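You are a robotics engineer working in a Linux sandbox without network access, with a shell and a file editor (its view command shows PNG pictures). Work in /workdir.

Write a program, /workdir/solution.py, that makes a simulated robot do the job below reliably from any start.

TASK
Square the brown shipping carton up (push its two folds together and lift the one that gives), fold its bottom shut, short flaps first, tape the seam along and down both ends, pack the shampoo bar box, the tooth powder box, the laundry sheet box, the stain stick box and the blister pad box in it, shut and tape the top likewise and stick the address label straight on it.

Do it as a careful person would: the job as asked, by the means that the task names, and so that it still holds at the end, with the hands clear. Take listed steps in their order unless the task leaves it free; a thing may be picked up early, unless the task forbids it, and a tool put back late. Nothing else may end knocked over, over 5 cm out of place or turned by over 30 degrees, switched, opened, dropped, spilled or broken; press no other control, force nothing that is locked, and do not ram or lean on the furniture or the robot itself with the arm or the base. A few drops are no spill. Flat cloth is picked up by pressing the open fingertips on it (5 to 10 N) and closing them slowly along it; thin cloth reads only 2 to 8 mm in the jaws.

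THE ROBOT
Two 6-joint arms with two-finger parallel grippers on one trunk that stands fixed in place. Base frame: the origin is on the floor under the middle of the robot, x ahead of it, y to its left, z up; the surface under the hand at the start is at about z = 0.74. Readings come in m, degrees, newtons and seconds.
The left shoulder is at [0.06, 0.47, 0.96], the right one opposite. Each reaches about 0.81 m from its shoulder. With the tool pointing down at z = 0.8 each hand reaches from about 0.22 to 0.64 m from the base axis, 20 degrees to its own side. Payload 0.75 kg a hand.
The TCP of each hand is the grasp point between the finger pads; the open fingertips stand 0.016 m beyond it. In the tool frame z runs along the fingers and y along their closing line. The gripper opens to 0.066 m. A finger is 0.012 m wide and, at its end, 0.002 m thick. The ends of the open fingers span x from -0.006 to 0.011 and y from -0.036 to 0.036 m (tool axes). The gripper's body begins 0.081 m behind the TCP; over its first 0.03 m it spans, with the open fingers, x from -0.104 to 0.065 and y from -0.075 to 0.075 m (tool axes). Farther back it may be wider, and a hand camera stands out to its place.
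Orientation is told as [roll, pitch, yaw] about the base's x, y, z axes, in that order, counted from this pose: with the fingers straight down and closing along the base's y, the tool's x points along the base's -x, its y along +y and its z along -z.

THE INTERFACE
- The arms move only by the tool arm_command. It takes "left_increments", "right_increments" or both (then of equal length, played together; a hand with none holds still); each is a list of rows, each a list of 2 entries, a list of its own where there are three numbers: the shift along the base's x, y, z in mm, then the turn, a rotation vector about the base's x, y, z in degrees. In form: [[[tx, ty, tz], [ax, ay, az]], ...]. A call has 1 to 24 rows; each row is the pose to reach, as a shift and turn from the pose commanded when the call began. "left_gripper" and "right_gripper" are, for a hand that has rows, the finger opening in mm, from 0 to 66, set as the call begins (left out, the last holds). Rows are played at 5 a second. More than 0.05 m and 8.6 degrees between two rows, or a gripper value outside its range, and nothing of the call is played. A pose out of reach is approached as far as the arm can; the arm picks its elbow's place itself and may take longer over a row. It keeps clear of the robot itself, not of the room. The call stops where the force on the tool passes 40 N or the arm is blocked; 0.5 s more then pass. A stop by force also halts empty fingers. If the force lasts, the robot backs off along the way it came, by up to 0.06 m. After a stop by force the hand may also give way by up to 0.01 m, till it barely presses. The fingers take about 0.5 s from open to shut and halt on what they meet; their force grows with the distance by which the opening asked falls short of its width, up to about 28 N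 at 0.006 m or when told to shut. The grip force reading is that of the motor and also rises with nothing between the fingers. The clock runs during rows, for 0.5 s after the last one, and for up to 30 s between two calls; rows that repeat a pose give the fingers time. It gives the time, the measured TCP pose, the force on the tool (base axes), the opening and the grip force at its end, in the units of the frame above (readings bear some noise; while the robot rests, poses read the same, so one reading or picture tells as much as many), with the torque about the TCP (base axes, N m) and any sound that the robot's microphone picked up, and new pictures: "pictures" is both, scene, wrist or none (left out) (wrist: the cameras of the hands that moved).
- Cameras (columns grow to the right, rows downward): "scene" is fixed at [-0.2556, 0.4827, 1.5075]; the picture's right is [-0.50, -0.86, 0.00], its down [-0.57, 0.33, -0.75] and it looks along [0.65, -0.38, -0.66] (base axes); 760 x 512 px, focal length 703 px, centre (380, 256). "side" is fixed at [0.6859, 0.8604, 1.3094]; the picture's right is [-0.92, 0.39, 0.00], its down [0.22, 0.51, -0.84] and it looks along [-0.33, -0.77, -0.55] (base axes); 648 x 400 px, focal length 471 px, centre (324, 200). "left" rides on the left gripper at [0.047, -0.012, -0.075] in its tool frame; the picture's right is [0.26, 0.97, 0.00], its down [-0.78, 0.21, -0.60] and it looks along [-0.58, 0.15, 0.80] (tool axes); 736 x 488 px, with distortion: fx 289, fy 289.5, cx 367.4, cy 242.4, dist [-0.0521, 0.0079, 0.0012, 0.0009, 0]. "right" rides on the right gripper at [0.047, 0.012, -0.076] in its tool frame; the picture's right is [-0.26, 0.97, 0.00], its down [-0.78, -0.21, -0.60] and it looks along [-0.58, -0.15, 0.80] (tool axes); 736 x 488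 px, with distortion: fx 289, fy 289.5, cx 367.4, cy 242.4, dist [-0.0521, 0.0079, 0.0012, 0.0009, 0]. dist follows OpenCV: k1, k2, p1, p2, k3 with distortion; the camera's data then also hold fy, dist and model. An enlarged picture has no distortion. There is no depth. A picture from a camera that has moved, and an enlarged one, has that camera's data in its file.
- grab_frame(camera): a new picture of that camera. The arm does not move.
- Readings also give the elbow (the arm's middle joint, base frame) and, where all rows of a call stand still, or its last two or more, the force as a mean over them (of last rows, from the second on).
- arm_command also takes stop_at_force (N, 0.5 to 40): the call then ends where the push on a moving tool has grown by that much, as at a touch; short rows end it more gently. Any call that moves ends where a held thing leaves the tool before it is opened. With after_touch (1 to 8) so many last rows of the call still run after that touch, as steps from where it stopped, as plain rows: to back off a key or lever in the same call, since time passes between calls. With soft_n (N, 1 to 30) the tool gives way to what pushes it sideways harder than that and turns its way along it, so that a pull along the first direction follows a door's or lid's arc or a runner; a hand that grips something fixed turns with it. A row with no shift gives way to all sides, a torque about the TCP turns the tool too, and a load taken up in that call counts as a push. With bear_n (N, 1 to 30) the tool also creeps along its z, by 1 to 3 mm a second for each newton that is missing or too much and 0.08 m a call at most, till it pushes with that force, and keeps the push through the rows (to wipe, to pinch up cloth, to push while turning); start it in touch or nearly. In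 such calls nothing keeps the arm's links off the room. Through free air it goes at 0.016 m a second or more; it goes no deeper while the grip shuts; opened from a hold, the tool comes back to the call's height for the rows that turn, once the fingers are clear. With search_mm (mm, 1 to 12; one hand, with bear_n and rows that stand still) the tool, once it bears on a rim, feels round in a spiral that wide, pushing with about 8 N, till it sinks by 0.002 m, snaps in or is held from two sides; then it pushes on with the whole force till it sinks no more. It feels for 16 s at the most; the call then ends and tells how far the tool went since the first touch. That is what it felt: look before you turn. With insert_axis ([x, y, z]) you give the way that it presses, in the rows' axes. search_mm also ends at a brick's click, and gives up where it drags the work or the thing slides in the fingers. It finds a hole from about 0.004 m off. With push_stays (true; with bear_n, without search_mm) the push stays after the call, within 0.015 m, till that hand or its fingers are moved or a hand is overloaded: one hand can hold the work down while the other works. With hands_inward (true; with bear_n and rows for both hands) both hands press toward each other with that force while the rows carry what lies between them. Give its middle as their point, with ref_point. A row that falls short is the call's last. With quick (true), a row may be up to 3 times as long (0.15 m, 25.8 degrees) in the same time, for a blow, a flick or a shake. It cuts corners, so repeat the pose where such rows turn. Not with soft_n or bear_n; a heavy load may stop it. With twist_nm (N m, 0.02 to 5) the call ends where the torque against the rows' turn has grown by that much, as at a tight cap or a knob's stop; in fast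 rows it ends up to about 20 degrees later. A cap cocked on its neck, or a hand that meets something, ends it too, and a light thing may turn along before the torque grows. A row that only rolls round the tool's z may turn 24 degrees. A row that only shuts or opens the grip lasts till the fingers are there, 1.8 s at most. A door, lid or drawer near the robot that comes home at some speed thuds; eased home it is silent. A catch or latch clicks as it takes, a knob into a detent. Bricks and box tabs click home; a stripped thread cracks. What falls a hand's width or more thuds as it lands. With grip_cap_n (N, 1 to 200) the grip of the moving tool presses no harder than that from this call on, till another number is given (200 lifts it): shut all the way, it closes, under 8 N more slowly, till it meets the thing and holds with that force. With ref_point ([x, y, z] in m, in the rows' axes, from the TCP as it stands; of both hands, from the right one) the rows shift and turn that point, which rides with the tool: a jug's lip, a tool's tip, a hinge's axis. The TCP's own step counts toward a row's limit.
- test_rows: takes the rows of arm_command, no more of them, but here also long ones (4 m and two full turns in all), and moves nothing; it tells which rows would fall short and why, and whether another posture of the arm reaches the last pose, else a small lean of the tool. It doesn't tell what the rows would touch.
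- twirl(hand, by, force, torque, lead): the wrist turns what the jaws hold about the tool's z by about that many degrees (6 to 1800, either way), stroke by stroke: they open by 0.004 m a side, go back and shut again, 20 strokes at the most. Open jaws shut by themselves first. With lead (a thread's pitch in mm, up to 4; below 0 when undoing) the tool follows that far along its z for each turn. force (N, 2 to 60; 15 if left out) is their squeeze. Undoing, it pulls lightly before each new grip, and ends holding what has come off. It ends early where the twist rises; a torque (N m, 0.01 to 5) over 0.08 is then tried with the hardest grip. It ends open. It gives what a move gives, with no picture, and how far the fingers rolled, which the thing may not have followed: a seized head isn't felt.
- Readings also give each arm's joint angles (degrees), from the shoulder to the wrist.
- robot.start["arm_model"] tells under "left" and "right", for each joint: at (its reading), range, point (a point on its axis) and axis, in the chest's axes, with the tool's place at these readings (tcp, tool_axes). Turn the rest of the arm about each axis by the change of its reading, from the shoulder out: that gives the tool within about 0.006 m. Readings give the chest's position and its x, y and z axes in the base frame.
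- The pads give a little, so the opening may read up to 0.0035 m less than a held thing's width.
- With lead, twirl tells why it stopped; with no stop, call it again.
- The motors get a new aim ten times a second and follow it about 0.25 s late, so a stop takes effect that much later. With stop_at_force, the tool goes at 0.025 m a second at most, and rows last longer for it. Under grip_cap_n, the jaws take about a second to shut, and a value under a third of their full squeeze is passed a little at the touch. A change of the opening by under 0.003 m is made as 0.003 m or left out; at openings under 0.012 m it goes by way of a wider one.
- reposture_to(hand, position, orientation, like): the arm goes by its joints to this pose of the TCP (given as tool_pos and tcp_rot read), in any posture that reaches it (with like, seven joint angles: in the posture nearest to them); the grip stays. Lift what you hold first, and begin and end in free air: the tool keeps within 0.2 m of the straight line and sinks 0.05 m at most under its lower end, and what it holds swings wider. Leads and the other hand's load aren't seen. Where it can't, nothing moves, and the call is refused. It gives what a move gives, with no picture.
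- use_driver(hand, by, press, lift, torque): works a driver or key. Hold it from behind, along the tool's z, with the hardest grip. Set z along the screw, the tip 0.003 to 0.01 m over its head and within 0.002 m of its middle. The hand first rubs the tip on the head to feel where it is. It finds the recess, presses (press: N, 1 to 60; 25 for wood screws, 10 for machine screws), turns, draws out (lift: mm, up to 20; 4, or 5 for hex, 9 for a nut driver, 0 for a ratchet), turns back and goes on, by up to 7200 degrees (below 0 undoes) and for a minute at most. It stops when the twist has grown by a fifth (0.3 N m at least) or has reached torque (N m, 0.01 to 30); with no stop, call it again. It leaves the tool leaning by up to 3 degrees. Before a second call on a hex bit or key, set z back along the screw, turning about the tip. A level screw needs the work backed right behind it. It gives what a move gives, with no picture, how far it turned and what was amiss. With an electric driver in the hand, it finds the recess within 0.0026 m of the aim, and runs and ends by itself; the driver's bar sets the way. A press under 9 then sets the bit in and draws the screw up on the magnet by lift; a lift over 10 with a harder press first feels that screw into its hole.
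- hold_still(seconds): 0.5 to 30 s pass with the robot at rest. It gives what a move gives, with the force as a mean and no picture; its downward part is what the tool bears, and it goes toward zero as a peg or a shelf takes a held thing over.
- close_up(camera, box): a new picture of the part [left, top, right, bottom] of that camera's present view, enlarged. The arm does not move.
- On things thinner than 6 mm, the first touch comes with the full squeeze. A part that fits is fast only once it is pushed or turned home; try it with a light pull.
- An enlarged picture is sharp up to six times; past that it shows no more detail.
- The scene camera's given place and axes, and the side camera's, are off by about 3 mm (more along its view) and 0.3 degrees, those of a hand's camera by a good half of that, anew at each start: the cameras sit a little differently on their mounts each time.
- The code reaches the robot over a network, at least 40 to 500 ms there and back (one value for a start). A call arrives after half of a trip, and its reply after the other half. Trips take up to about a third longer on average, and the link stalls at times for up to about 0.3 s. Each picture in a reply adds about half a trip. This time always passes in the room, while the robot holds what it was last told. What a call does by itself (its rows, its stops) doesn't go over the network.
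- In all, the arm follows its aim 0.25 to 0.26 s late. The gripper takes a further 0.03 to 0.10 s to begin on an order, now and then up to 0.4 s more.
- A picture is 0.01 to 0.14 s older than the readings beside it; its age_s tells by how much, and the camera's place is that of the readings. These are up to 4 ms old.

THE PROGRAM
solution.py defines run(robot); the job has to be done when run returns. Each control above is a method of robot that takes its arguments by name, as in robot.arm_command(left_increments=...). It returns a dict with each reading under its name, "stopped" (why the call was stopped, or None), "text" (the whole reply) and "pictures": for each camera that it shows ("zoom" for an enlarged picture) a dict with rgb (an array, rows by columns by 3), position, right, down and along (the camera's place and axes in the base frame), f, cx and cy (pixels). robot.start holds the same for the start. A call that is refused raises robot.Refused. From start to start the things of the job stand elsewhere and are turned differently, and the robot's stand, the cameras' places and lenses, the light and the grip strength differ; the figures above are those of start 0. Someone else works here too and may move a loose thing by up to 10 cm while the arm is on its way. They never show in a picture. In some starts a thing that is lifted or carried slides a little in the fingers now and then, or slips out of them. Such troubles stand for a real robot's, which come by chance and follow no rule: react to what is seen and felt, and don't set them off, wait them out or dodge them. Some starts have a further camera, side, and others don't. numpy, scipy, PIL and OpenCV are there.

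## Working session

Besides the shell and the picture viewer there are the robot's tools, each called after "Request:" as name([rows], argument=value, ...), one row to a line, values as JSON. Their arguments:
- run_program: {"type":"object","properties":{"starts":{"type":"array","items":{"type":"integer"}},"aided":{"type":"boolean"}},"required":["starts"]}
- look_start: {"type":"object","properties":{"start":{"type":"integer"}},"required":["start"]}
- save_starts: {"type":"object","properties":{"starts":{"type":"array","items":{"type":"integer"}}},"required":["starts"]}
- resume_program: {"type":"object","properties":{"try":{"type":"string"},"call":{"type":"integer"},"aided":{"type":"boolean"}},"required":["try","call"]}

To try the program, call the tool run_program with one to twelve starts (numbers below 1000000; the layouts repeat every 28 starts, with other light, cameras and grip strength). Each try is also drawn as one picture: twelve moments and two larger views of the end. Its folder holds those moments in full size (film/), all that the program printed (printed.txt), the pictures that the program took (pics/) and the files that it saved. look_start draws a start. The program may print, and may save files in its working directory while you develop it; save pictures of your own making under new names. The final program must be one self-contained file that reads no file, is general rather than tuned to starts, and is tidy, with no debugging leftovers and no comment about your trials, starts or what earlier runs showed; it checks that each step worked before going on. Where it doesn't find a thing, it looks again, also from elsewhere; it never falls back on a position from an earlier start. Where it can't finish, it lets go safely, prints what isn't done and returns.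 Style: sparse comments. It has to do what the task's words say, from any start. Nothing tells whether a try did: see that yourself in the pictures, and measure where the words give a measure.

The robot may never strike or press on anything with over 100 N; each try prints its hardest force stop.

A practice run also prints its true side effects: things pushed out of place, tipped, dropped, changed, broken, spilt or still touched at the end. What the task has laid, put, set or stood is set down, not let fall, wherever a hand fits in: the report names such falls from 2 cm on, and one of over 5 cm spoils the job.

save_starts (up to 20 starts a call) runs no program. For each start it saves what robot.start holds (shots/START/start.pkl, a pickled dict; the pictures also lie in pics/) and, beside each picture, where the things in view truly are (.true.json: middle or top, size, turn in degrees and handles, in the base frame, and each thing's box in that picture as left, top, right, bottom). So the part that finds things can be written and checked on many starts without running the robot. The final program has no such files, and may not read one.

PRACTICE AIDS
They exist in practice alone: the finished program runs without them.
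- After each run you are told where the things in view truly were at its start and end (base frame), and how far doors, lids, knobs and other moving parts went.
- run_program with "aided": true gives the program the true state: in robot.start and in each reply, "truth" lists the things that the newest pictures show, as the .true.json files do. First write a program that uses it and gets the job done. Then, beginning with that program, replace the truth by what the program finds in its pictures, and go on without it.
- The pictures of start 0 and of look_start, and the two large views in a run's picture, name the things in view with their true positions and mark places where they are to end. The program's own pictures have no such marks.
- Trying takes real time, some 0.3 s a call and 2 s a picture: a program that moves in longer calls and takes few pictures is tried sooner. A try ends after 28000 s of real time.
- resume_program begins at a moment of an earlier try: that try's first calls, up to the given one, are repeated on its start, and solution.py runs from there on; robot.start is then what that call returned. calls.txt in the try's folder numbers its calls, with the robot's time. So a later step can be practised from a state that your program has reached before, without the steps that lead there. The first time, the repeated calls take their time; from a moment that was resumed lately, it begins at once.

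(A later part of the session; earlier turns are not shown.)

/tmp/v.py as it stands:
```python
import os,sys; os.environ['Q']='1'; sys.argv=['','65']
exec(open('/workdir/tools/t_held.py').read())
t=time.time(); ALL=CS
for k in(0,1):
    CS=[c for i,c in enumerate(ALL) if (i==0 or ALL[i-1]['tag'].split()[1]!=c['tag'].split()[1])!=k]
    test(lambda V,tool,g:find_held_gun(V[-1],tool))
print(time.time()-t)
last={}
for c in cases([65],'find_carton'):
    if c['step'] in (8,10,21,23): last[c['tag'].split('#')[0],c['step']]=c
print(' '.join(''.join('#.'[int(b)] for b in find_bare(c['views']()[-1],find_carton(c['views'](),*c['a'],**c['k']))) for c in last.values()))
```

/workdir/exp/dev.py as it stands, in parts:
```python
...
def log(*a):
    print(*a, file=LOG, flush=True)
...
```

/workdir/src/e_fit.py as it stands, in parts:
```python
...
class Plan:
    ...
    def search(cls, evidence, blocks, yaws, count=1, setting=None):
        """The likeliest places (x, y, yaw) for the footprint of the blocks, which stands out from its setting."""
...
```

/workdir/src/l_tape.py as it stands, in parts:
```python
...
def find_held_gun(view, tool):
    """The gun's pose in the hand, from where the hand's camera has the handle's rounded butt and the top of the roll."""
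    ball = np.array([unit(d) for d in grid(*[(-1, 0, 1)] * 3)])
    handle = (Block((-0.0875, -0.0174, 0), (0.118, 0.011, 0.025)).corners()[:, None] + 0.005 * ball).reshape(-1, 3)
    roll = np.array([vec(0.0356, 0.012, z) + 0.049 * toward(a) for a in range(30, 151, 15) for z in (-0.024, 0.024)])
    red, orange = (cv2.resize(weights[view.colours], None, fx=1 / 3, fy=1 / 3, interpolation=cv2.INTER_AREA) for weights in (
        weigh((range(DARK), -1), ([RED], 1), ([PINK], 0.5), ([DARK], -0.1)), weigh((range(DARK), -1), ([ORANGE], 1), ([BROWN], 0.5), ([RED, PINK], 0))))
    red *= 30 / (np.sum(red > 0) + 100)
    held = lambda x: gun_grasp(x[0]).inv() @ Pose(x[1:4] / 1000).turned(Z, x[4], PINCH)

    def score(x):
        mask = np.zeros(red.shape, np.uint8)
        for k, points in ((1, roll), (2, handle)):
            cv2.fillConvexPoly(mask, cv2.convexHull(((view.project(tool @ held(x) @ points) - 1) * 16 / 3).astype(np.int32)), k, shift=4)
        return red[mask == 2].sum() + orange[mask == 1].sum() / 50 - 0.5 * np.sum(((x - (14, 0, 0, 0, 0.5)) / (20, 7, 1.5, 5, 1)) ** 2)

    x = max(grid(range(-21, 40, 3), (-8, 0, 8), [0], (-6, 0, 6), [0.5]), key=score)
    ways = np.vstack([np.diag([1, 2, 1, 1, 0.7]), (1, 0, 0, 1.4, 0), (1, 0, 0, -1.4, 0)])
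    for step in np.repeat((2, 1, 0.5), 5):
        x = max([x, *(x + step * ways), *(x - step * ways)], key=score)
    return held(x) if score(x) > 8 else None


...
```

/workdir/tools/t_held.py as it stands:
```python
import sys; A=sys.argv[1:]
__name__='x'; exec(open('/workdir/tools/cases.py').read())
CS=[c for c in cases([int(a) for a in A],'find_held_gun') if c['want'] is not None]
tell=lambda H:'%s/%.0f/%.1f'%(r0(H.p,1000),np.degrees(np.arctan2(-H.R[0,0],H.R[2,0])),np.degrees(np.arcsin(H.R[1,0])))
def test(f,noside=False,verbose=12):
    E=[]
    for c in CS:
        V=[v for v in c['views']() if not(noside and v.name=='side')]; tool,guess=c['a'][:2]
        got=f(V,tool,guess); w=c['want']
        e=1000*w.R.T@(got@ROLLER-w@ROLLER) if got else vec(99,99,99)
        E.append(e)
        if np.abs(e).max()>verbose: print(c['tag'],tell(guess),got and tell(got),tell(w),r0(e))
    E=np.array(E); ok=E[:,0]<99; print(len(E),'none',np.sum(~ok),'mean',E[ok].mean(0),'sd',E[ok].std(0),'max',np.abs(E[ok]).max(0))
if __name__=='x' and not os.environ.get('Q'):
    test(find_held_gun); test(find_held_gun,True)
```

```bash
cd /workdir; python - <<'E'
import re,glob
for r in (65,64,63,62):
  for d in sorted(glob.glob('runs/%03d_start*'%r)):
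    out=''
    for l in open(d+'/log.txt'):
        m=re.match(r'\[\d+\] square:(\d+) ',l)
        if m and 19<=int(m.group(1))<=26:
            L=re.search(r'\| l \[(\S+) (\S+) (\S+)\] d=\[(\S+) (\S+) (\S+)\]',l); R=re.search(r'\| r \[(\S+) (\S+) (\S+)\] d=\[(\S+) (\S+) (\S+)\]',l)
            k=m.group(1)
            if k=='19': out+=' || '
            if k in('19','20'): out+='z%s '%R.group(6)
            else: out+='%s:%.0f/%.0f/z%s '%(k,float(L.group(5)) if L else 0,float(R.group(5)),R.group(6))
    if out: print(d[5:].replace('_start','/'),out[:230])
E
sed -i 's/+ 0.049 \* toward(a)/+ 0.0478 * toward(a)/' src/l_tape.py; sed -i '/^last={}/,$d' /tmp/v.py; python /tmp/v.py
```

```text
065/31  || z-0.4 z0.4 21:2/-1/z0.4 22:1/0/z-0.0 24:2/-2/z0.9 25:0/-1/z2.0 
065/36  || z0.5 z0.7 21:6/-0/z0.6 22:3/2/z0.9 24:3/-2/z-2.2 25:1/-0/z0.5 
065/39  || z1.1 z-0.1 21:6/1/z0.8 22:7/4/z0.0 24:4/-1/z-0.3 25:2/-1/z2.6 
065/40  || z0.0 z0.6 21:2/-0/z-0.1 22:0/1/z0.9 24:1/-1/z-1.1 25:-1/-1/z1.6 
065/42  || z0.1 z1.1 21:-0/-0/z0.7 22:1/-1/z0.3 24:1/-3/z-0.9 25:1/-1/z2.7 
065/43  || z-0.4 z0.4 21:3/0/z-0.0 22:1/-1/z-1.1 24:1/-3/z-1.8 25:2/0/z3.5 
065/45  || z-4.0 z2.3 21:6/0/z2.3 22:4/4/z3.0 24:-23/25/z7.5 25:-13/12/z4.7  || z1.2 z1.2 21:6/-2/z0.9 22:0/10/z2.7 24:-26/27/z5.7 25:-14/10/z3.2  || z-0.7 z0.6 21:8/-1/z-0.6 22:-14/11/z1.6 24:-26/27/z7.3 25:-12/11/z2.0 
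065/46  || z-3.4 z1.3 21:1/-0/z1.0 22:-0/1/z0.3 24:-0/-1/z0.6 25:-0/1/z1.1 
065/48  || z-1.2 z-0.0 21:4/-1/z-0.0 22:2/-0/z0.0 24:2/-3/z-1.0 25:1/-2/z1.5 
065/50  || z-0.8 z0.1 21:7/-1/z-0.5 22:7/6/z0.5 24:2/1/z0.1 25:-2/-1/z1.4 
065/51  || z-1.6 z1.0 21:2/0/z0.2 22:3/-0/z0.2 24:2/-2/z0.8 25:0/-1/z2.9 
064/28  || z-0.5 z-0.3 22:-0/-4/z-1.8 23:0/-2/z-0.3 
064/29  || z-0.2 z-0.3 22:-2/-3/z-1.8 23:-2/-7/z-1.6 26:-2/1/z-0.6  || z0.2 z0.9 22:-1/-3/z-0.5 23:-4/-1/z1.2 
064/30  || z0.2 z-0.4 22:1/-1/z-1.0 23:-0/-0/z1.1 
064/32  || z0.0 z0.2 22:0/-4/z-1.5 23:0/-4/z-0.5 
064/33  || z1.7 z1.2 22:-0/-2/z0.4 23:-1/-7/z-1.5 26:-2/0/z0.3  || z0.9 z0.5 22:-2/-4/z-1.8 23:-2/-7/z-0.7 26:-3/0/z-0.4  || z0.3 z0.6 22:-2/-4/z-0.9 23:-3/-8/z0.5 26:-4/-0/z0.6  || z0.5 z0.9 22:-2/-3/z-0.5 23:-2/-1/z-0.2 
064/34  || z0.3 z0.3 22:1/0/z0.6 23:0/0/z0.5 
064/35  || z0.7 z-0.0 22:1/-1/z-0.7 23:1/-0/z-0.1 
064/37  || z0.7 z0.4 22:1/-3/z-1.8 23:1/-3/z-0.5 
064/38  || z0.6 z0.6 22:3/-2/z-2.6 23:3/-1/z-0.4 
064/41  || z0.0 z-0.1 22:2/1/z0.3 23:1/2/z0.5 
064/47  || z1.7 z1.1 22:-1/-2/z1.0 23:-1/-5/z1.8 26:-1/1/z-0.1  || z0.3 z-0.4 22:-0/-3/z-0.0 23:-1/-7/z0.4 
064/49  || z-0.3 z-0.7 22:2/-4/z-2.5 23:2/-2/z0.6 
062/5  || z0.5 z-0.2 
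40 none 0 mean [-0.38 -2.48  1.25] sd [1.1  1.27 2.18] max [2.91 5.32 6.49]
065/40#60 s10 [-25, 21, 77]/21/0.1 [-25, 19, 76]/20/-1.2 [-31, 12, 78]/21/-3.7 [-2, 12, -6]
065/40#101 s23 [-30, 21, 78]/22/0.7 [-37, 20, 88]/24/-0.9 [-37, 12, 72]/24/-3.8 [16, 16, -6]
40 none 0 mean [0.31 3.55 1.5 ] sd [3.26 3.12 3.5 ] max [15.77 15.75 10.15]
16.80106472969055
```

```bash
cd /workdir; ls; wc -l src/*.py exp/dev.py; cat build.sh; ls tools
```

```text
__pycache__
build.sh
exp
old
pics
runs
shots
solution.py
src
start0
tools
view
   129 src/a_base.py
   183 src/b_arm.py
    91 src/c_cam.py
   117 src/d_robot.py
   142 src/e_fit.py
   147 src/f_things.py
    64 src/f_things2.py
    68 src/g_calib.py
   131 src/h_watch.py
   175 src/i_boxes.py
   143 src/j_square.py
    82 src/k_fold.py
   184 src/l_tape.py
    68 src/m_turn.py
   109 src/n_pack.py
    82 src/o_job.py
   205 exp/dev.py
  2120 total
#!/bin/bash
# usage: build.sh exp/file.py  (dev build)
cd /workdir; for f in src/*.py exp/dev.py "$@"; do cat $f; echo; echo; done > solution.py; python3 -m py_compile solution.py
an1.py
an2.py
an3.py
an4.py
an5.py
an6.py
an7.py
cases.py
ckpt.py
colstat.py
colstat2.py
d_cal.py
d_close.py
d_fork.py
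d_fork2.py
d_fork3.py
d_gun.py
d_gun2.py
d_gun3.py
d_pick.py
d_slot.py
d_stand.py
d_tape.py
d_tape2.py
d_twist.py
d_wall.py
ends.py
ev.sh
felt.py
fq.py
last.sh
layouts.py
layouts2.py
layouts3.py
lg.sh
lib.py
maps.py
mkworld.py
mock.py
mockall.sh
mont.py
pics.py
plane.py
raw.py
rect.py
servo2.py
st.sh
stiff.py
strip.py
sub.py
t_cal.py
t_find.py
t_gunlift.py
t_held.py
t_ik.py
tape.py
tri.py
world.json
zm.sh
```

```bash
cd /workdir; cat src/a_base.py src/b_arm.py src/c_cam.py src/d_robot.py
```

```text
"""Erects a flat carton, tapes its bottom, packs five boxes, tapes its top and labels it."""
from contextlib import suppress
from functools import cached_property, partial

import cv2
import numpy as np
from scipy.spatial import cKDTree
from scipy.spatial.transform import Rotation

X, Y, Z = np.eye(3)
TOOL0 = np.diag([-1.0, 1.0, -1.0])
HANDS = ("left", "right")
TABLE = 0.74


def vec(*a):
    return np.array(a, float)


def unit(v):
    v = np.asarray(v, float)
    return v / (np.linalg.norm(v) + 1e-12)


def norm(v):
    return float(np.linalg.norm(v))


def grid(*axes):
    return np.stack(np.meshgrid(*axes, indexing="ij"), -1).reshape(-1, len(axes))


def sincos(degrees):
    return np.sin(np.radians(degrees)), np.cos(np.radians(degrees))


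def rot(axis, degrees):
    return from_rotvec(unit(axis) * degrees)


def rotvec(R):
    return Rotation.from_matrix(R).as_rotvec(degrees=True)


def from_rotvec(v):
    return cv2.Rodrigues(np.radians(np.array(v, float)))[0]


def wrap(a, period=360.0):
    return (a + period / 2) % period - period / 2


def heading(v):
    return float(np.degrees(np.arctan2(v[1], v[0])))


def toward(azimuth, dip=0.0):
    a, d = np.radians([azimuth, dip])
    return vec(np.cos(a) * np.cos(d), np.sin(a) * np.cos(d), -np.sin(d))


class Pose:
    def __init__(self, p, R=None):
        self.p = np.array(p, float)
        self.R = np.eye(3) if R is None else np.array(R, float)

    @property
    def yaw(self):
        return heading(self.R[:, 0])

    def __matmul__(self, o):
        if isinstance(o, Pose):
            return Pose(self.p + self.R @ o.p, self.R @ o.R)
        return np.asarray(o, float) @ self.R.T + self.p

    def inv(self):
        return Pose(-self.R.T @ self.p, self.R.T)

    def moved(self, d):
        return Pose(self.p + d, self.R)

    def turned(self, axis, degrees, about=None):
        R = rot(axis, degrees)
        c = self.p if about is None else np.asarray(about, float)
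        return Pose(c + R @ (self.p - c), R @ self.R)

    def blend(self, o, s):
        return Pose(self.p + s * (o.p - self.p), from_rotvec(s * rotvec(o.R @ self.R.T)) @ self.R)

    def gap(self, o):
        return norm(o.p - self.p), norm(rotvec(o.R @ self.R.T))


def level(x, y, z, yaw):
    return Pose((x, y, z), rot(Z, yaw))


def aim(fingers, closing):
    """Tool axes with z along `fingers` and y as near to `closing` as can be."""
    z = unit(fingers)
    y = unit(np.asarray(closing, float) - z * np.dot(closing, z))
    return np.column_stack([np.cross(y, z), y, z])


def from_rpy(rpy):
    return Rotation.from_euler("xyz", rpy, degrees=True).as_matrix() @ TOOL0


def to_rpy(R):
    return Rotation.from_matrix(R @ TOOL0).as_euler("xyz", degrees=True)


class Block:
    """A cuboid."""

    CORNERS = grid(*[(-0.5, 0.5)] * 3)

    def __init__(self, pose, size):
        self.pose, self.size = pose if isinstance(pose, Pose) else Pose(pose), np.array(size, float)

    def at(self, frame):
        return Block(frame @ self.pose, self.size)

    def distance(self, points):
        d = np.abs((points - self.pose.p) @ self.pose.R) - self.size / 2
        return np.linalg.norm(np.maximum(d, 0), axis=-1) + np.minimum(d.max(-1), 0)

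    def corners(self):
        return self.pose @ (self.CORNERS * self.size)
class Chain:
    """One arm's kinematics, taken from the robot's own description."""

    def __init__(self, model, chest):
        keep = [0, 1, 3, 4, 5, 6]
        self.at = np.array(model["at"])[keep]
        self.range = np.array(model["range"])[keep]
        self.point = np.array(model["point"])[keep] + chest
        self.axis = np.array([unit(a) for a in np.array(model["axis"])[keep]])
        self.tool = Pose(np.array(model["tcp"]) + chest, Rotation.from_matrix(np.array(model["tool_axes"]).T).as_matrix())
        self.shoulder, elbow, wrist = self.point[1], self.point[2], self.point[4]
        self.upper, self.fore, self.hand = norm(elbow - self.shoulder), norm(wrist - elbow), norm(self.tool.p - wrist)
        self.side = self.axis[0][2]
        self.crank = np.degrees(np.arccos((elbow - self.shoulder)[2] / self.upper))
        self.crank *= np.sign(np.dot(elbow - self.shoulder, toward(self.side * self.at[0])))
        self.crank -= self.at[1]

    def solve(self, pose, near=None):
        """Joint angles for a tool pose and their margin to the limits (degrees; below 0: out of reach)."""
        w = pose.p - self.hand * pose.R[:, 2] - self.shoulder
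        azimuth, d = heading(w), norm(w)
        c = (d * d - self.upper ** 2 - self.fore ** 2) / (2 * self.upper * self.fore)
        bend = np.degrees(np.arccos(np.clip(c, -1, 0.99)))
        lean = np.degrees(np.arctan2(np.hypot(w[0], w[1]), w[2]))
        lean -= np.degrees(np.arctan2(self.fore * np.sin(np.radians(bend)), self.upper + self.fore * np.cos(np.radians(bend))))
        local = (rot(Z, azimuth) @ rot(Y, lean + bend)).T @ pose.R
        b = np.degrees(np.arccos(np.clip(local[2, 2], -1, 1)))
        a = heading(local[:, 2])
        if near is not None and b < 1.5:
            a, b = self.side * near[3], b * np.cos(np.radians(a - self.side * near[3]))
        best = None
        for roll, pitch in ((a, b), (wrap(a + 180), -b)):
            spin = heading(((rot(Z, roll) @ rot(Y, pitch)).T @ local)[:, 0])
            q = vec(self.side * azimuth, lean - self.crank, bend + self.crank, self.side * roll, pitch, self.side * spin)
            if near is not None:
                q[[3, 5]] = near[[3, 5]] + wrap(q[[3, 5]] - near[[3, 5]])
            cost = -pitch if near is None else np.abs(q - near)[3:].sum()
            if best is None or cost < best[0]:
                best = cost, q
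        q = best[1]
        margin = min((q - self.range[:, 0]).min(), (self.range[:, 1] - q).min(), (self.upper + self.fore - d) * 400)
        return q, margin

    def links(self, q):
        """A point and the axis of each joint, and the tool pose."""
        p, R, points, axes = vec(0, 0, 0), np.eye(3), [], []
        for k in range(6):
            points.append(p + R @ self.point[k])
            axes.append(R @ self.axis[k])
            R = R @ rot(self.axis[k], q[k] - self.at[k])
            p = points[k] - R @ self.point[k]
        return np.array(points), np.array(axes), Pose(p, R) @ self.tool

    def forward(self, q):
        return self.links(q)[2]

    def jacobian(self, q):
        points, axes, tool = self.links(q)
        return np.vstack([np.cross(axes, tool.p - points).T, axes.T])

    def torques(self, q, loads=()):
        """Joint torques of the arm's own weight and of loads (force, place in the tool frame)."""
        points, axes, tool = self.links(q)
        forces = [(1, -7.8 * Z, (points[1] + points[2]) / 2), (2, -8.8 * Z, (points[2] + points[4]) / 2), (5, -7.8 * Z, tool @ vec(0, 0, -0.1))]
        forces += [(5, f, tool @ p) for f, p in loads]
        return sum((np.cross(p - points, f) * axes).sum(1) * (np.arange(6) <= last) for last, f, p in forces)


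BODY = np.vstack([grid((-0.018, 0.018), np.linspace(-0.076, 0.076, 5), (-0.075, -0.1)), grid([-0.104], (-0.022, 0.022), [-0.095]),
                  grid([-0.113], (-0.022, 0.022), [-0.118]), grid([-0.075], (-0.022, 0.022), (-0.09, -0.138)),
                  grid([0.064], (-0.022, 0.022), (-0.072, -0.095)), grid((-0.035, 0.035), (-0.035, 0.035), (-0.15, -0.21))])
PLATFORM = Block((-0.2, 0, 0.44), (0.76, 1.6, 0.8))


def fingers(jaws):
    shape = ((0.006, 0.002, 0.016), (0.011, 0.012, -0.01), (0.02, 0.022, -0.035))
    return np.array([(0.002 + sx * x, sy * (jaws / 2 + y), z) for sy in (-1, 1) for sx in (-1, 1) for x, y, z in shape])


def hand(azimuth, dip, roll=0.0):
    """Tool axes for fingers pointing that way. Roll 0: jaws level, the hand's high side up; 180: down."""
    z = toward(azimuth, dip)
    return rot(z, roll) @ aim(z, toward(azimuth + 90))


def tip_at(p, R, x=0.0025, y=0.0):
    return Pose(p - R @ vec(x, y, 0.016), R)


class Arm:
    """Turns true tool poses into commands that make up for sag, joint friction and encoder offsets."""

    FRICTION = vec(0.15, 0.22, 0.33, 0.22, 0.18, 0.14)
    LOADED_FRICTION = vec(0, 0.08, 0.02, 0, 0, 0)
    SAG = vec(0.85, 0.15, 0.14, 0.62, 0.35, 1.0)
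    FLEX = vec(0, 0.03, 0.1, 0.5, 0.1, 0)

    def __init__(self, name, start):
        self.name = name
        self.chain = Chain(start["arm_model"][name], np.array(start["chest position"], float))
        self.offset, self.drift, self.bias, self.way = np.zeros((4, 6))
        self.push, self.point = vec(0, 0, 0), vec(0, 0, 0.016)
        self.empty()
        self.read(start)
        self.resume()

    def read(self, reply):
        self.told = Pose(reply[self.name + "_tool_pos"], from_rpy(reply[self.name + "_tcp_rot"]))
        self.q = self.chain.solve(self.told, np.delete(reply[self.name + "_joint angles"], 2))[0]
        self.width, self.force = reply[self.name + "_gripper_width"], np.array(reply[self.name + "_ft_force"], float)

    def empty(self):
        self.cargo, self.load, self.held = None, [], []

    def strain(self, q):
        return self.chain.torques(q, self.load + [(-self.push, self.point)])

    def true_joints(self, q):
        return q + self.offset + self.FLEX * self.strain(q)

    @property
    def pose(self):
        return self.chain.forward(self.true_joints(self.q))

    def let_be(self):
        """Take the place where the tool stands as its goal."""
        self.goal, self.aim = self.pose, self.q.copy()

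    def resume(self):
        """Start anew from the command that holds the arm where it is."""
        self.let_be()
        self.sent = self.chain.forward(self.q - self.SAG * self.strain(self.q) - self.drift)

    def command(self, pose):
        q = self.chain.solve(pose, self.aim + self.offset)[0] - self.offset
        weight = self.strain(q)
        q -= self.FLEX * weight
        step = q - self.aim
        self.way = np.clip(self.way + step / 0.04, -1, 1)
        self.bias *= np.exp(-np.abs(step).max() / 40)
        self.goal, self.aim = pose, q
        band = self.FRICTION + self.LOADED_FRICTION * np.abs(weight)
        low, high = self.chain.range.T
        return self.chain.forward(np.clip(q - self.SAG * weight + band * self.way - self.drift - self.bias, low + 1, high - 1))

    def learn(self):
        """Put what the free arm is off by down to the model."""
        off = np.clip(self.q - self.aim, -1, 1)
        self.drift, self.bias = np.clip(self.drift + 0.35 * off, -1, 1), np.clip(self.bias + 0.65 * off, -1, 1)
        self.aim = self.q.copy()

    def ease(self, poses):
        """The least margin of these poses to the joints' limits and to a straight wrist (degrees)."""
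        return min(min(margin, q[4] - 6) for q, margin in map(self.chain.solve, poses))

    def drawn_in(self, pose, margin=4):
        """The pose, brought toward the shoulder as far as it takes to reach it."""
        way = unit((self.chain.shoulder - pose.p) * (1, 1, 0))
        return next((p for p in (pose.moved(d * way) for d in np.arange(0, 0.2, 0.01)) if self.chain.solve(p)[1] > margin), pose)

    def in_sight(self):
        """The corners of each finger and of what they hold, as the hand's camera has them before it."""
        shape = ((0.009, 0.006, 0.019), (0.014, 0.016, -0.01), (0.03, 0.029, -0.048))
        finger = np.array([(0.002 + sx * x, self.width / 2 + dy, z) for sx in (-1, 1) for x, y, z in shape for dy in (-0.003, y)])
        return [finger, finger * (1, -1, 1), *[Block(b.pose, b.size + 0.01).corners() for b in self.held]]

    def room(self, pose, jaws, blocks):
        """How far the hand, its load and the forearm stay from the blocks (m), and the joints from their limits (degrees)."""
        q, margin = self.chain.solve(pose)
        if margin < 0:
            return 0, margin
        joints = self.chain.links(q)[0]
        points = np.vstack([np.linspace(joints[4], joints[2], 6), pose @ np.vstack([BODY, fingers(jaws), *[b.corners() for b in self.held]])])
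        gaps = np.min([b.distance(points) for b in [*blocks, PLATFORM]], 0)
        return min(gaps[:6].min() - 0.04, gaps[6:].min(), points[6:6 + len(BODY), 2].min() - TABLE), min(margin, q[4] - 6)

    @property
    def tip(self):
        return self.pose @ self.point

    @property
    def lag(self):
        return self.goal.p - self.pose.p
BARE, WHITE, BROWN, ORANGE, RED, YELLOW, GREEN, TEAL, BLUE, PINK, DARK, UNSEEN = range(12)
TABLE_COLOUR = vec(204, 188, 157)


def hue_chart():
    """The colour class by log(red / green) and log(blue / green), counted from the bare table's."""
    lines = [((0, 0), (0.015, -0.07)), ((-0.05, 0.12), (-0.1, 0.17)), ((0.15, -0.22), (0.22, -0.56)), ((0.33, -0.7), (0.45, -2.9)),
             ((0.75, -0.1), (1.4, -1.1)), ((0.04, -0.4), (0.12, -2.9)), ((-0.24, -0.07), (-1, -0.85)), ((-0.32, 0.13), (-1.9, 0.1)),
             ((-0.24, 0.3), (-1.2, 0.7)), ((0.2, 0.18), (0.5, 0.3))]
    tree = cKDTree(np.vstack([np.linspace(a, b, 60) for a, b in lines]))
    return (tree.query(grid(np.arange(-200, 200), np.arange(-300, 100)) / 100)[1] // 60).astype(np.uint8).reshape(400, 400)


HUES = hue_chart()


def weigh(*pairs):
    """Per colour class: how much it speaks for a thing or against it."""
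    weights = np.zeros(12, np.float32)
    for kinds, weight in pairs:
        weights[np.array(kinds)] = weight
    return weights


class View:
    """A picture without distortion, with its camera."""

    def __init__(self, picture, name):
        self.name, self.rgb = name, np.asarray(picture["rgb"])
        self.told = Pose(picture["position"], Rotation.from_matrix(np.column_stack([picture[k] for k in ("right", "down", "along")])).as_matrix())
        self.f, self.c = vec(picture["f"], picture.get("fy", picture["f"])), vec(picture["cx"], picture["cy"])
        self.size = vec(self.rgb.shape[1], self.rgb.shape[0])
        self.pose, self.slack, self.table, self.hidden = self.told, 5, TABLE_COLOUR, []
        if np.any(picture.get("dist")):
            K = np.array([[self.f[0], 0, self.c[0]], [0, self.f[1], self.c[1]], [0, 0, 1]])
            self.rgb = cv2.undistort(self.rgb, K, np.array(picture["dist"], float))

    def depth(self, points):
        return (points - self.pose.p) @ self.pose.R[:, 2]

    def steepness(self, points):
        d = self.pose.p - points
        return np.maximum(d[..., 2], 0) / np.linalg.norm(d, axis=-1)

    def project(self, points, pose=None):
        pose = pose or self.pose
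        p = (np.asarray(points, float) - pose.p) @ pose.R
        return np.clip(p[..., :2] / np.maximum(p[..., 2:], 1e-4), -9, 9) * self.f + self.c

    def sample(self, image, pixels, outside=0, how=cv2.INTER_LINEAR):
        px = np.asarray(pixels, np.float32)
        flat = px.reshape(-1, px.shape[-2], 2)
        got = cv2.remap(image, flat[..., 0], flat[..., 1], how, borderMode=cv2.BORDER_CONSTANT, borderValue=outside)
        return got.reshape(px.shape[:-1] + image.shape[2:])

    def kinds_at(self, points):
        return self.sample(self.kinds, self.project(points), UNSEEN, cv2.INTER_NEAREST)

    @cached_property
    def logs(self):
        return np.log(cv2.GaussianBlur(self.rgb.astype(np.float32), (0, 0), 0.6) + 4)

    @cached_property
    def colours(self):
        f = self.logs - np.log(self.table + 4).astype(np.float32)
        a, b = (np.clip(100 * (f[..., k] - f[..., 1]) + zero + 0.5, 0, 399).astype(int) for k, zero in ((0, 200), (2, 300)))
        kinds = HUES[a, b]
        dimmest = vec(-0.85, -0.7, -1.2, -1.2, -1.2, -1.1, -1.3, -1.1, -0.85, -1.1)
        return np.where(f.max(2) < dimmest[kinds], np.uint8(DARK), kinds)

    @cached_property
    def kinds(self):
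        kinds = self.colours.copy()
        for points in self.hidden:
            cv2.fillConvexPoly(kinds, cv2.convexHull(self.project(points).astype(np.int32)), UNSEEN)
        return kinds


def table_colour(views):
    """The commonest pale colour on the table's plane."""
    spots = grid(np.arange(0.3, 0.66, 0.01), np.arange(-0.6, 0.6, 0.01), [TABLE])
    f = np.vstack([v.sample(v.logs, v.project(spots)) for v in views])
    hue = f[:, [0, 2]] - f[:, 1:2]
    if np.sum(f[:, 1] > np.log(254)) > 0.1 * np.sum(f[:, 1] > 4.5):
        return 1.5 * TABLE_COLOUR
    pale = (f[:, 1] > 4.5) & (np.abs(hue - (0.07, -0.19)) < (0.11, 0.12)).all(1)
    if pale.sum() < 30:
        return views[0].table
    f, hue = f[pale], hue[pale]
    crowd = cKDTree(hue).query_ball_point(hue[::7], 0.02, return_length=True)
    return np.exp(np.median(f[np.abs(hue - hue[::7][crowd.argmax()]).max(1) < 0.03], 0)) - 4
class Trouble(Exception):
    """A step did not work."""


def each(value):
    return dict.fromkeys(HANDS, value)


class Machine:
    """Moves both arms."""

    def __init__(self, robot):
        self.robot = robot
        self.arms = {name: Arm(name, robot.start) for name in HANDS}
        self.left, self.right = self.arms.values()
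        self.stopped, self.rips = None, 0

    def obstacles(self):
        return []

    def touch_with(self, left, right=None):
        self.left.point, self.right.point = vec(*left), vec(*(right or left))

    def move(self, left=None, right=None, speed=0.15, turn=37.0, grip=None, push=None, rest=0, may_stop=False, **options):
        """Take the hands along their poses, leg by leg in step (m/s, degrees/s). By hand: grip in mm, push in N at the end."""
        grip = dict(grip or {})
        push = {name: (self.arms[name].push, np.zeros(3) + force) for name, force in (push or {}).items()}
        paths = {name: [] for name in [*grip, *push]}
        paths.update({name: [p] if isinstance(p, Pose) else list(p) for name, p in zip(HANDS, (left, right)) if p is not None})
        legs = max(1, *map(len, paths.values()))
        for name, path in paths.items():
            path.insert(0, self.arms[name].goal)
            path += [path[-1]] * (legs + 1 - len(path))
        gaps = np.array([[path[k].gap(path[k + 1]) for k in range(legs)] for path in paths.values()])
        marks = np.r_[0, np.cumsum((gaps / (0.2 * vec(speed, turn))).max((0, 2)) + 1e-6)]
        marks *= max([1] + [norm(b - a) / 3 / marks[-1] for a, b in push.values()])
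        tail = min(0.25 * marks[-1], 0.3) if marks[-1] > 0.5 else 0
        times = np.linspace(0, marks[-1] - tail, int(np.ceil(marks[-1] - tail - 1e-3)) + 1)[1:].tolist()
        times += [marks[-1]] * (rest + (tail > 0 or not times))
        arms = [self.arms[name] for name in paths]
        rows = [[arm.sent for arm in arms]]
        for time in times:
            s = np.interp(time, marks, np.arange(legs + 1))
            k = min(int(s), legs - 1)
            for name, (old, new) in push.items():
                self.arms[name].push = old + (new - old) * time / marks[-1]
            last, row = rows[-1], [arm.command(paths[arm.name][k].blend(paths[arm.name][k + 1], s - k)) for arm in arms]
            parts = int(max((a.gap(b) / vec(0.048, 8.4)).max() for a, b in zip(last, row))) + 1
            rows += [[a.blend(b, (n + 1) / parts) for a, b in zip(last, row)] for n in range(parts)]
        for first in range(1, len(rows), 24):
            call = dict(options)
            for arm, poses in zip(arms, zip(*rows[first:first + 24])):
                call[arm.name + "_increments"] = [[(1000 * (p.p - arm.sent.p)).tolist(), rotvec(p.R @ arm.sent.R.T).tolist()] for p in poses]
                arm.sent = poses[-1]
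                if arm.name in grip:
                    call[arm.name + "_gripper"] = float(grip.pop(arm.name))
            reply = self.robot.arm_command(**call)
            self.stopped = reply.get("stopped") or ("out of reach" if "out of reach" in reply["text"] else None)
            self.rips += "rip" in str(reply.get("heard"))
            for arm in self.arms.values():
                arm.read(reply)
                if self.stopped:
                    arm.push = vec(0, 0, 0)
                    arm.resume()
            if self.stopped and may_stop:
                return False
            if self.stopped:
                raise Trouble(f"the arms were stopped: {self.stopped}")
        return True

    def both(self, pairs, **options):
        """Move both hands at the card. It may slip off a finger on the way."""
        for _ in range(2):
            if self.move(*zip(*pairs), may_stop=True, **options):
                return
            if "left the tool" not in self.stopped:
                raise Trouble(f"the arms were stopped: {self.stopped}")
            pairs = pairs[-1:]
        self.move(*zip(*pairs), **options)

    def settle(self, *arms, within=0.0008, tries=1):
        """Bring free hands exactly to their goals."""
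        for _ in range(tries):
            off = [arm for arm in arms if norm(arm.lag) > within]
            for arm in off:
                arm.learn()
            if off:
                self.move(**{arm.name: arm.goal for arm in off})

    def feel(self, *arms, first=0.006, reach=0.02, step=0.003):
        """Step the hands down until each is held up."""
        free = {arm: (arm.goal, arm.tip[2]) for arm in arms}
        for far in np.arange(first, reach + step / 2, step):
            self.move(**{arm.name: pose.moved(-far * Z) for arm, (pose, _) in free.items()}, speed=0.025)
            free = {arm: start for arm, start in free.items() if far - (start[1] - arm.tip[2]) < 0.0025}
            if not free:
                return True
        return False

    def route(self, arm, goal):
        """The way by the joints to a pose or to joint angles, arched over what is in the way."""
        here = arm.chain.solve(arm.goal, arm.aim + arm.offset)[0]
        there = arm.chain.solve(goal)[0] if isinstance(goal, Pose) else goal
        steps, blocks, arches = np.linspace(0, 1, 25), self.obstacles(), []
        path = [arm.chain.forward(here + s * (there - here)) for s in steps]
        path = [p.moved(max(0, min(path[0].p[2], path[-1].p[2]) - p.p[2]) * Z) for p in path]
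        need = min(0.025, *(arm.room(p, arm.width, blocks)[0] - 0.002 for p in (path[0], path[-1])))
        for height in np.arange(0, 0.2, 0.04):
            arch = [p.moved(height * min(1, 5 * s, 5 - 5 * s) * Z) for p, s in zip(path, steps)]
            arches.append((min(arm.room(p, arm.width, blocks)[0] for p in arch[1:-1]) - 0.02 * height, arch))
            if arches[-1][0] + 0.02 * height >= need:
                break
        return max(arches, key=lambda a: a[0])[1][1:]

    def swing(self, left=None, right=None, **options):
        paths = {name: self.route(self.arms[name], goal) for name, goal in zip(HANDS, (left, right)) if goal is not None}
        return self.move(**paths, **{"speed": 0.2, **options})
```

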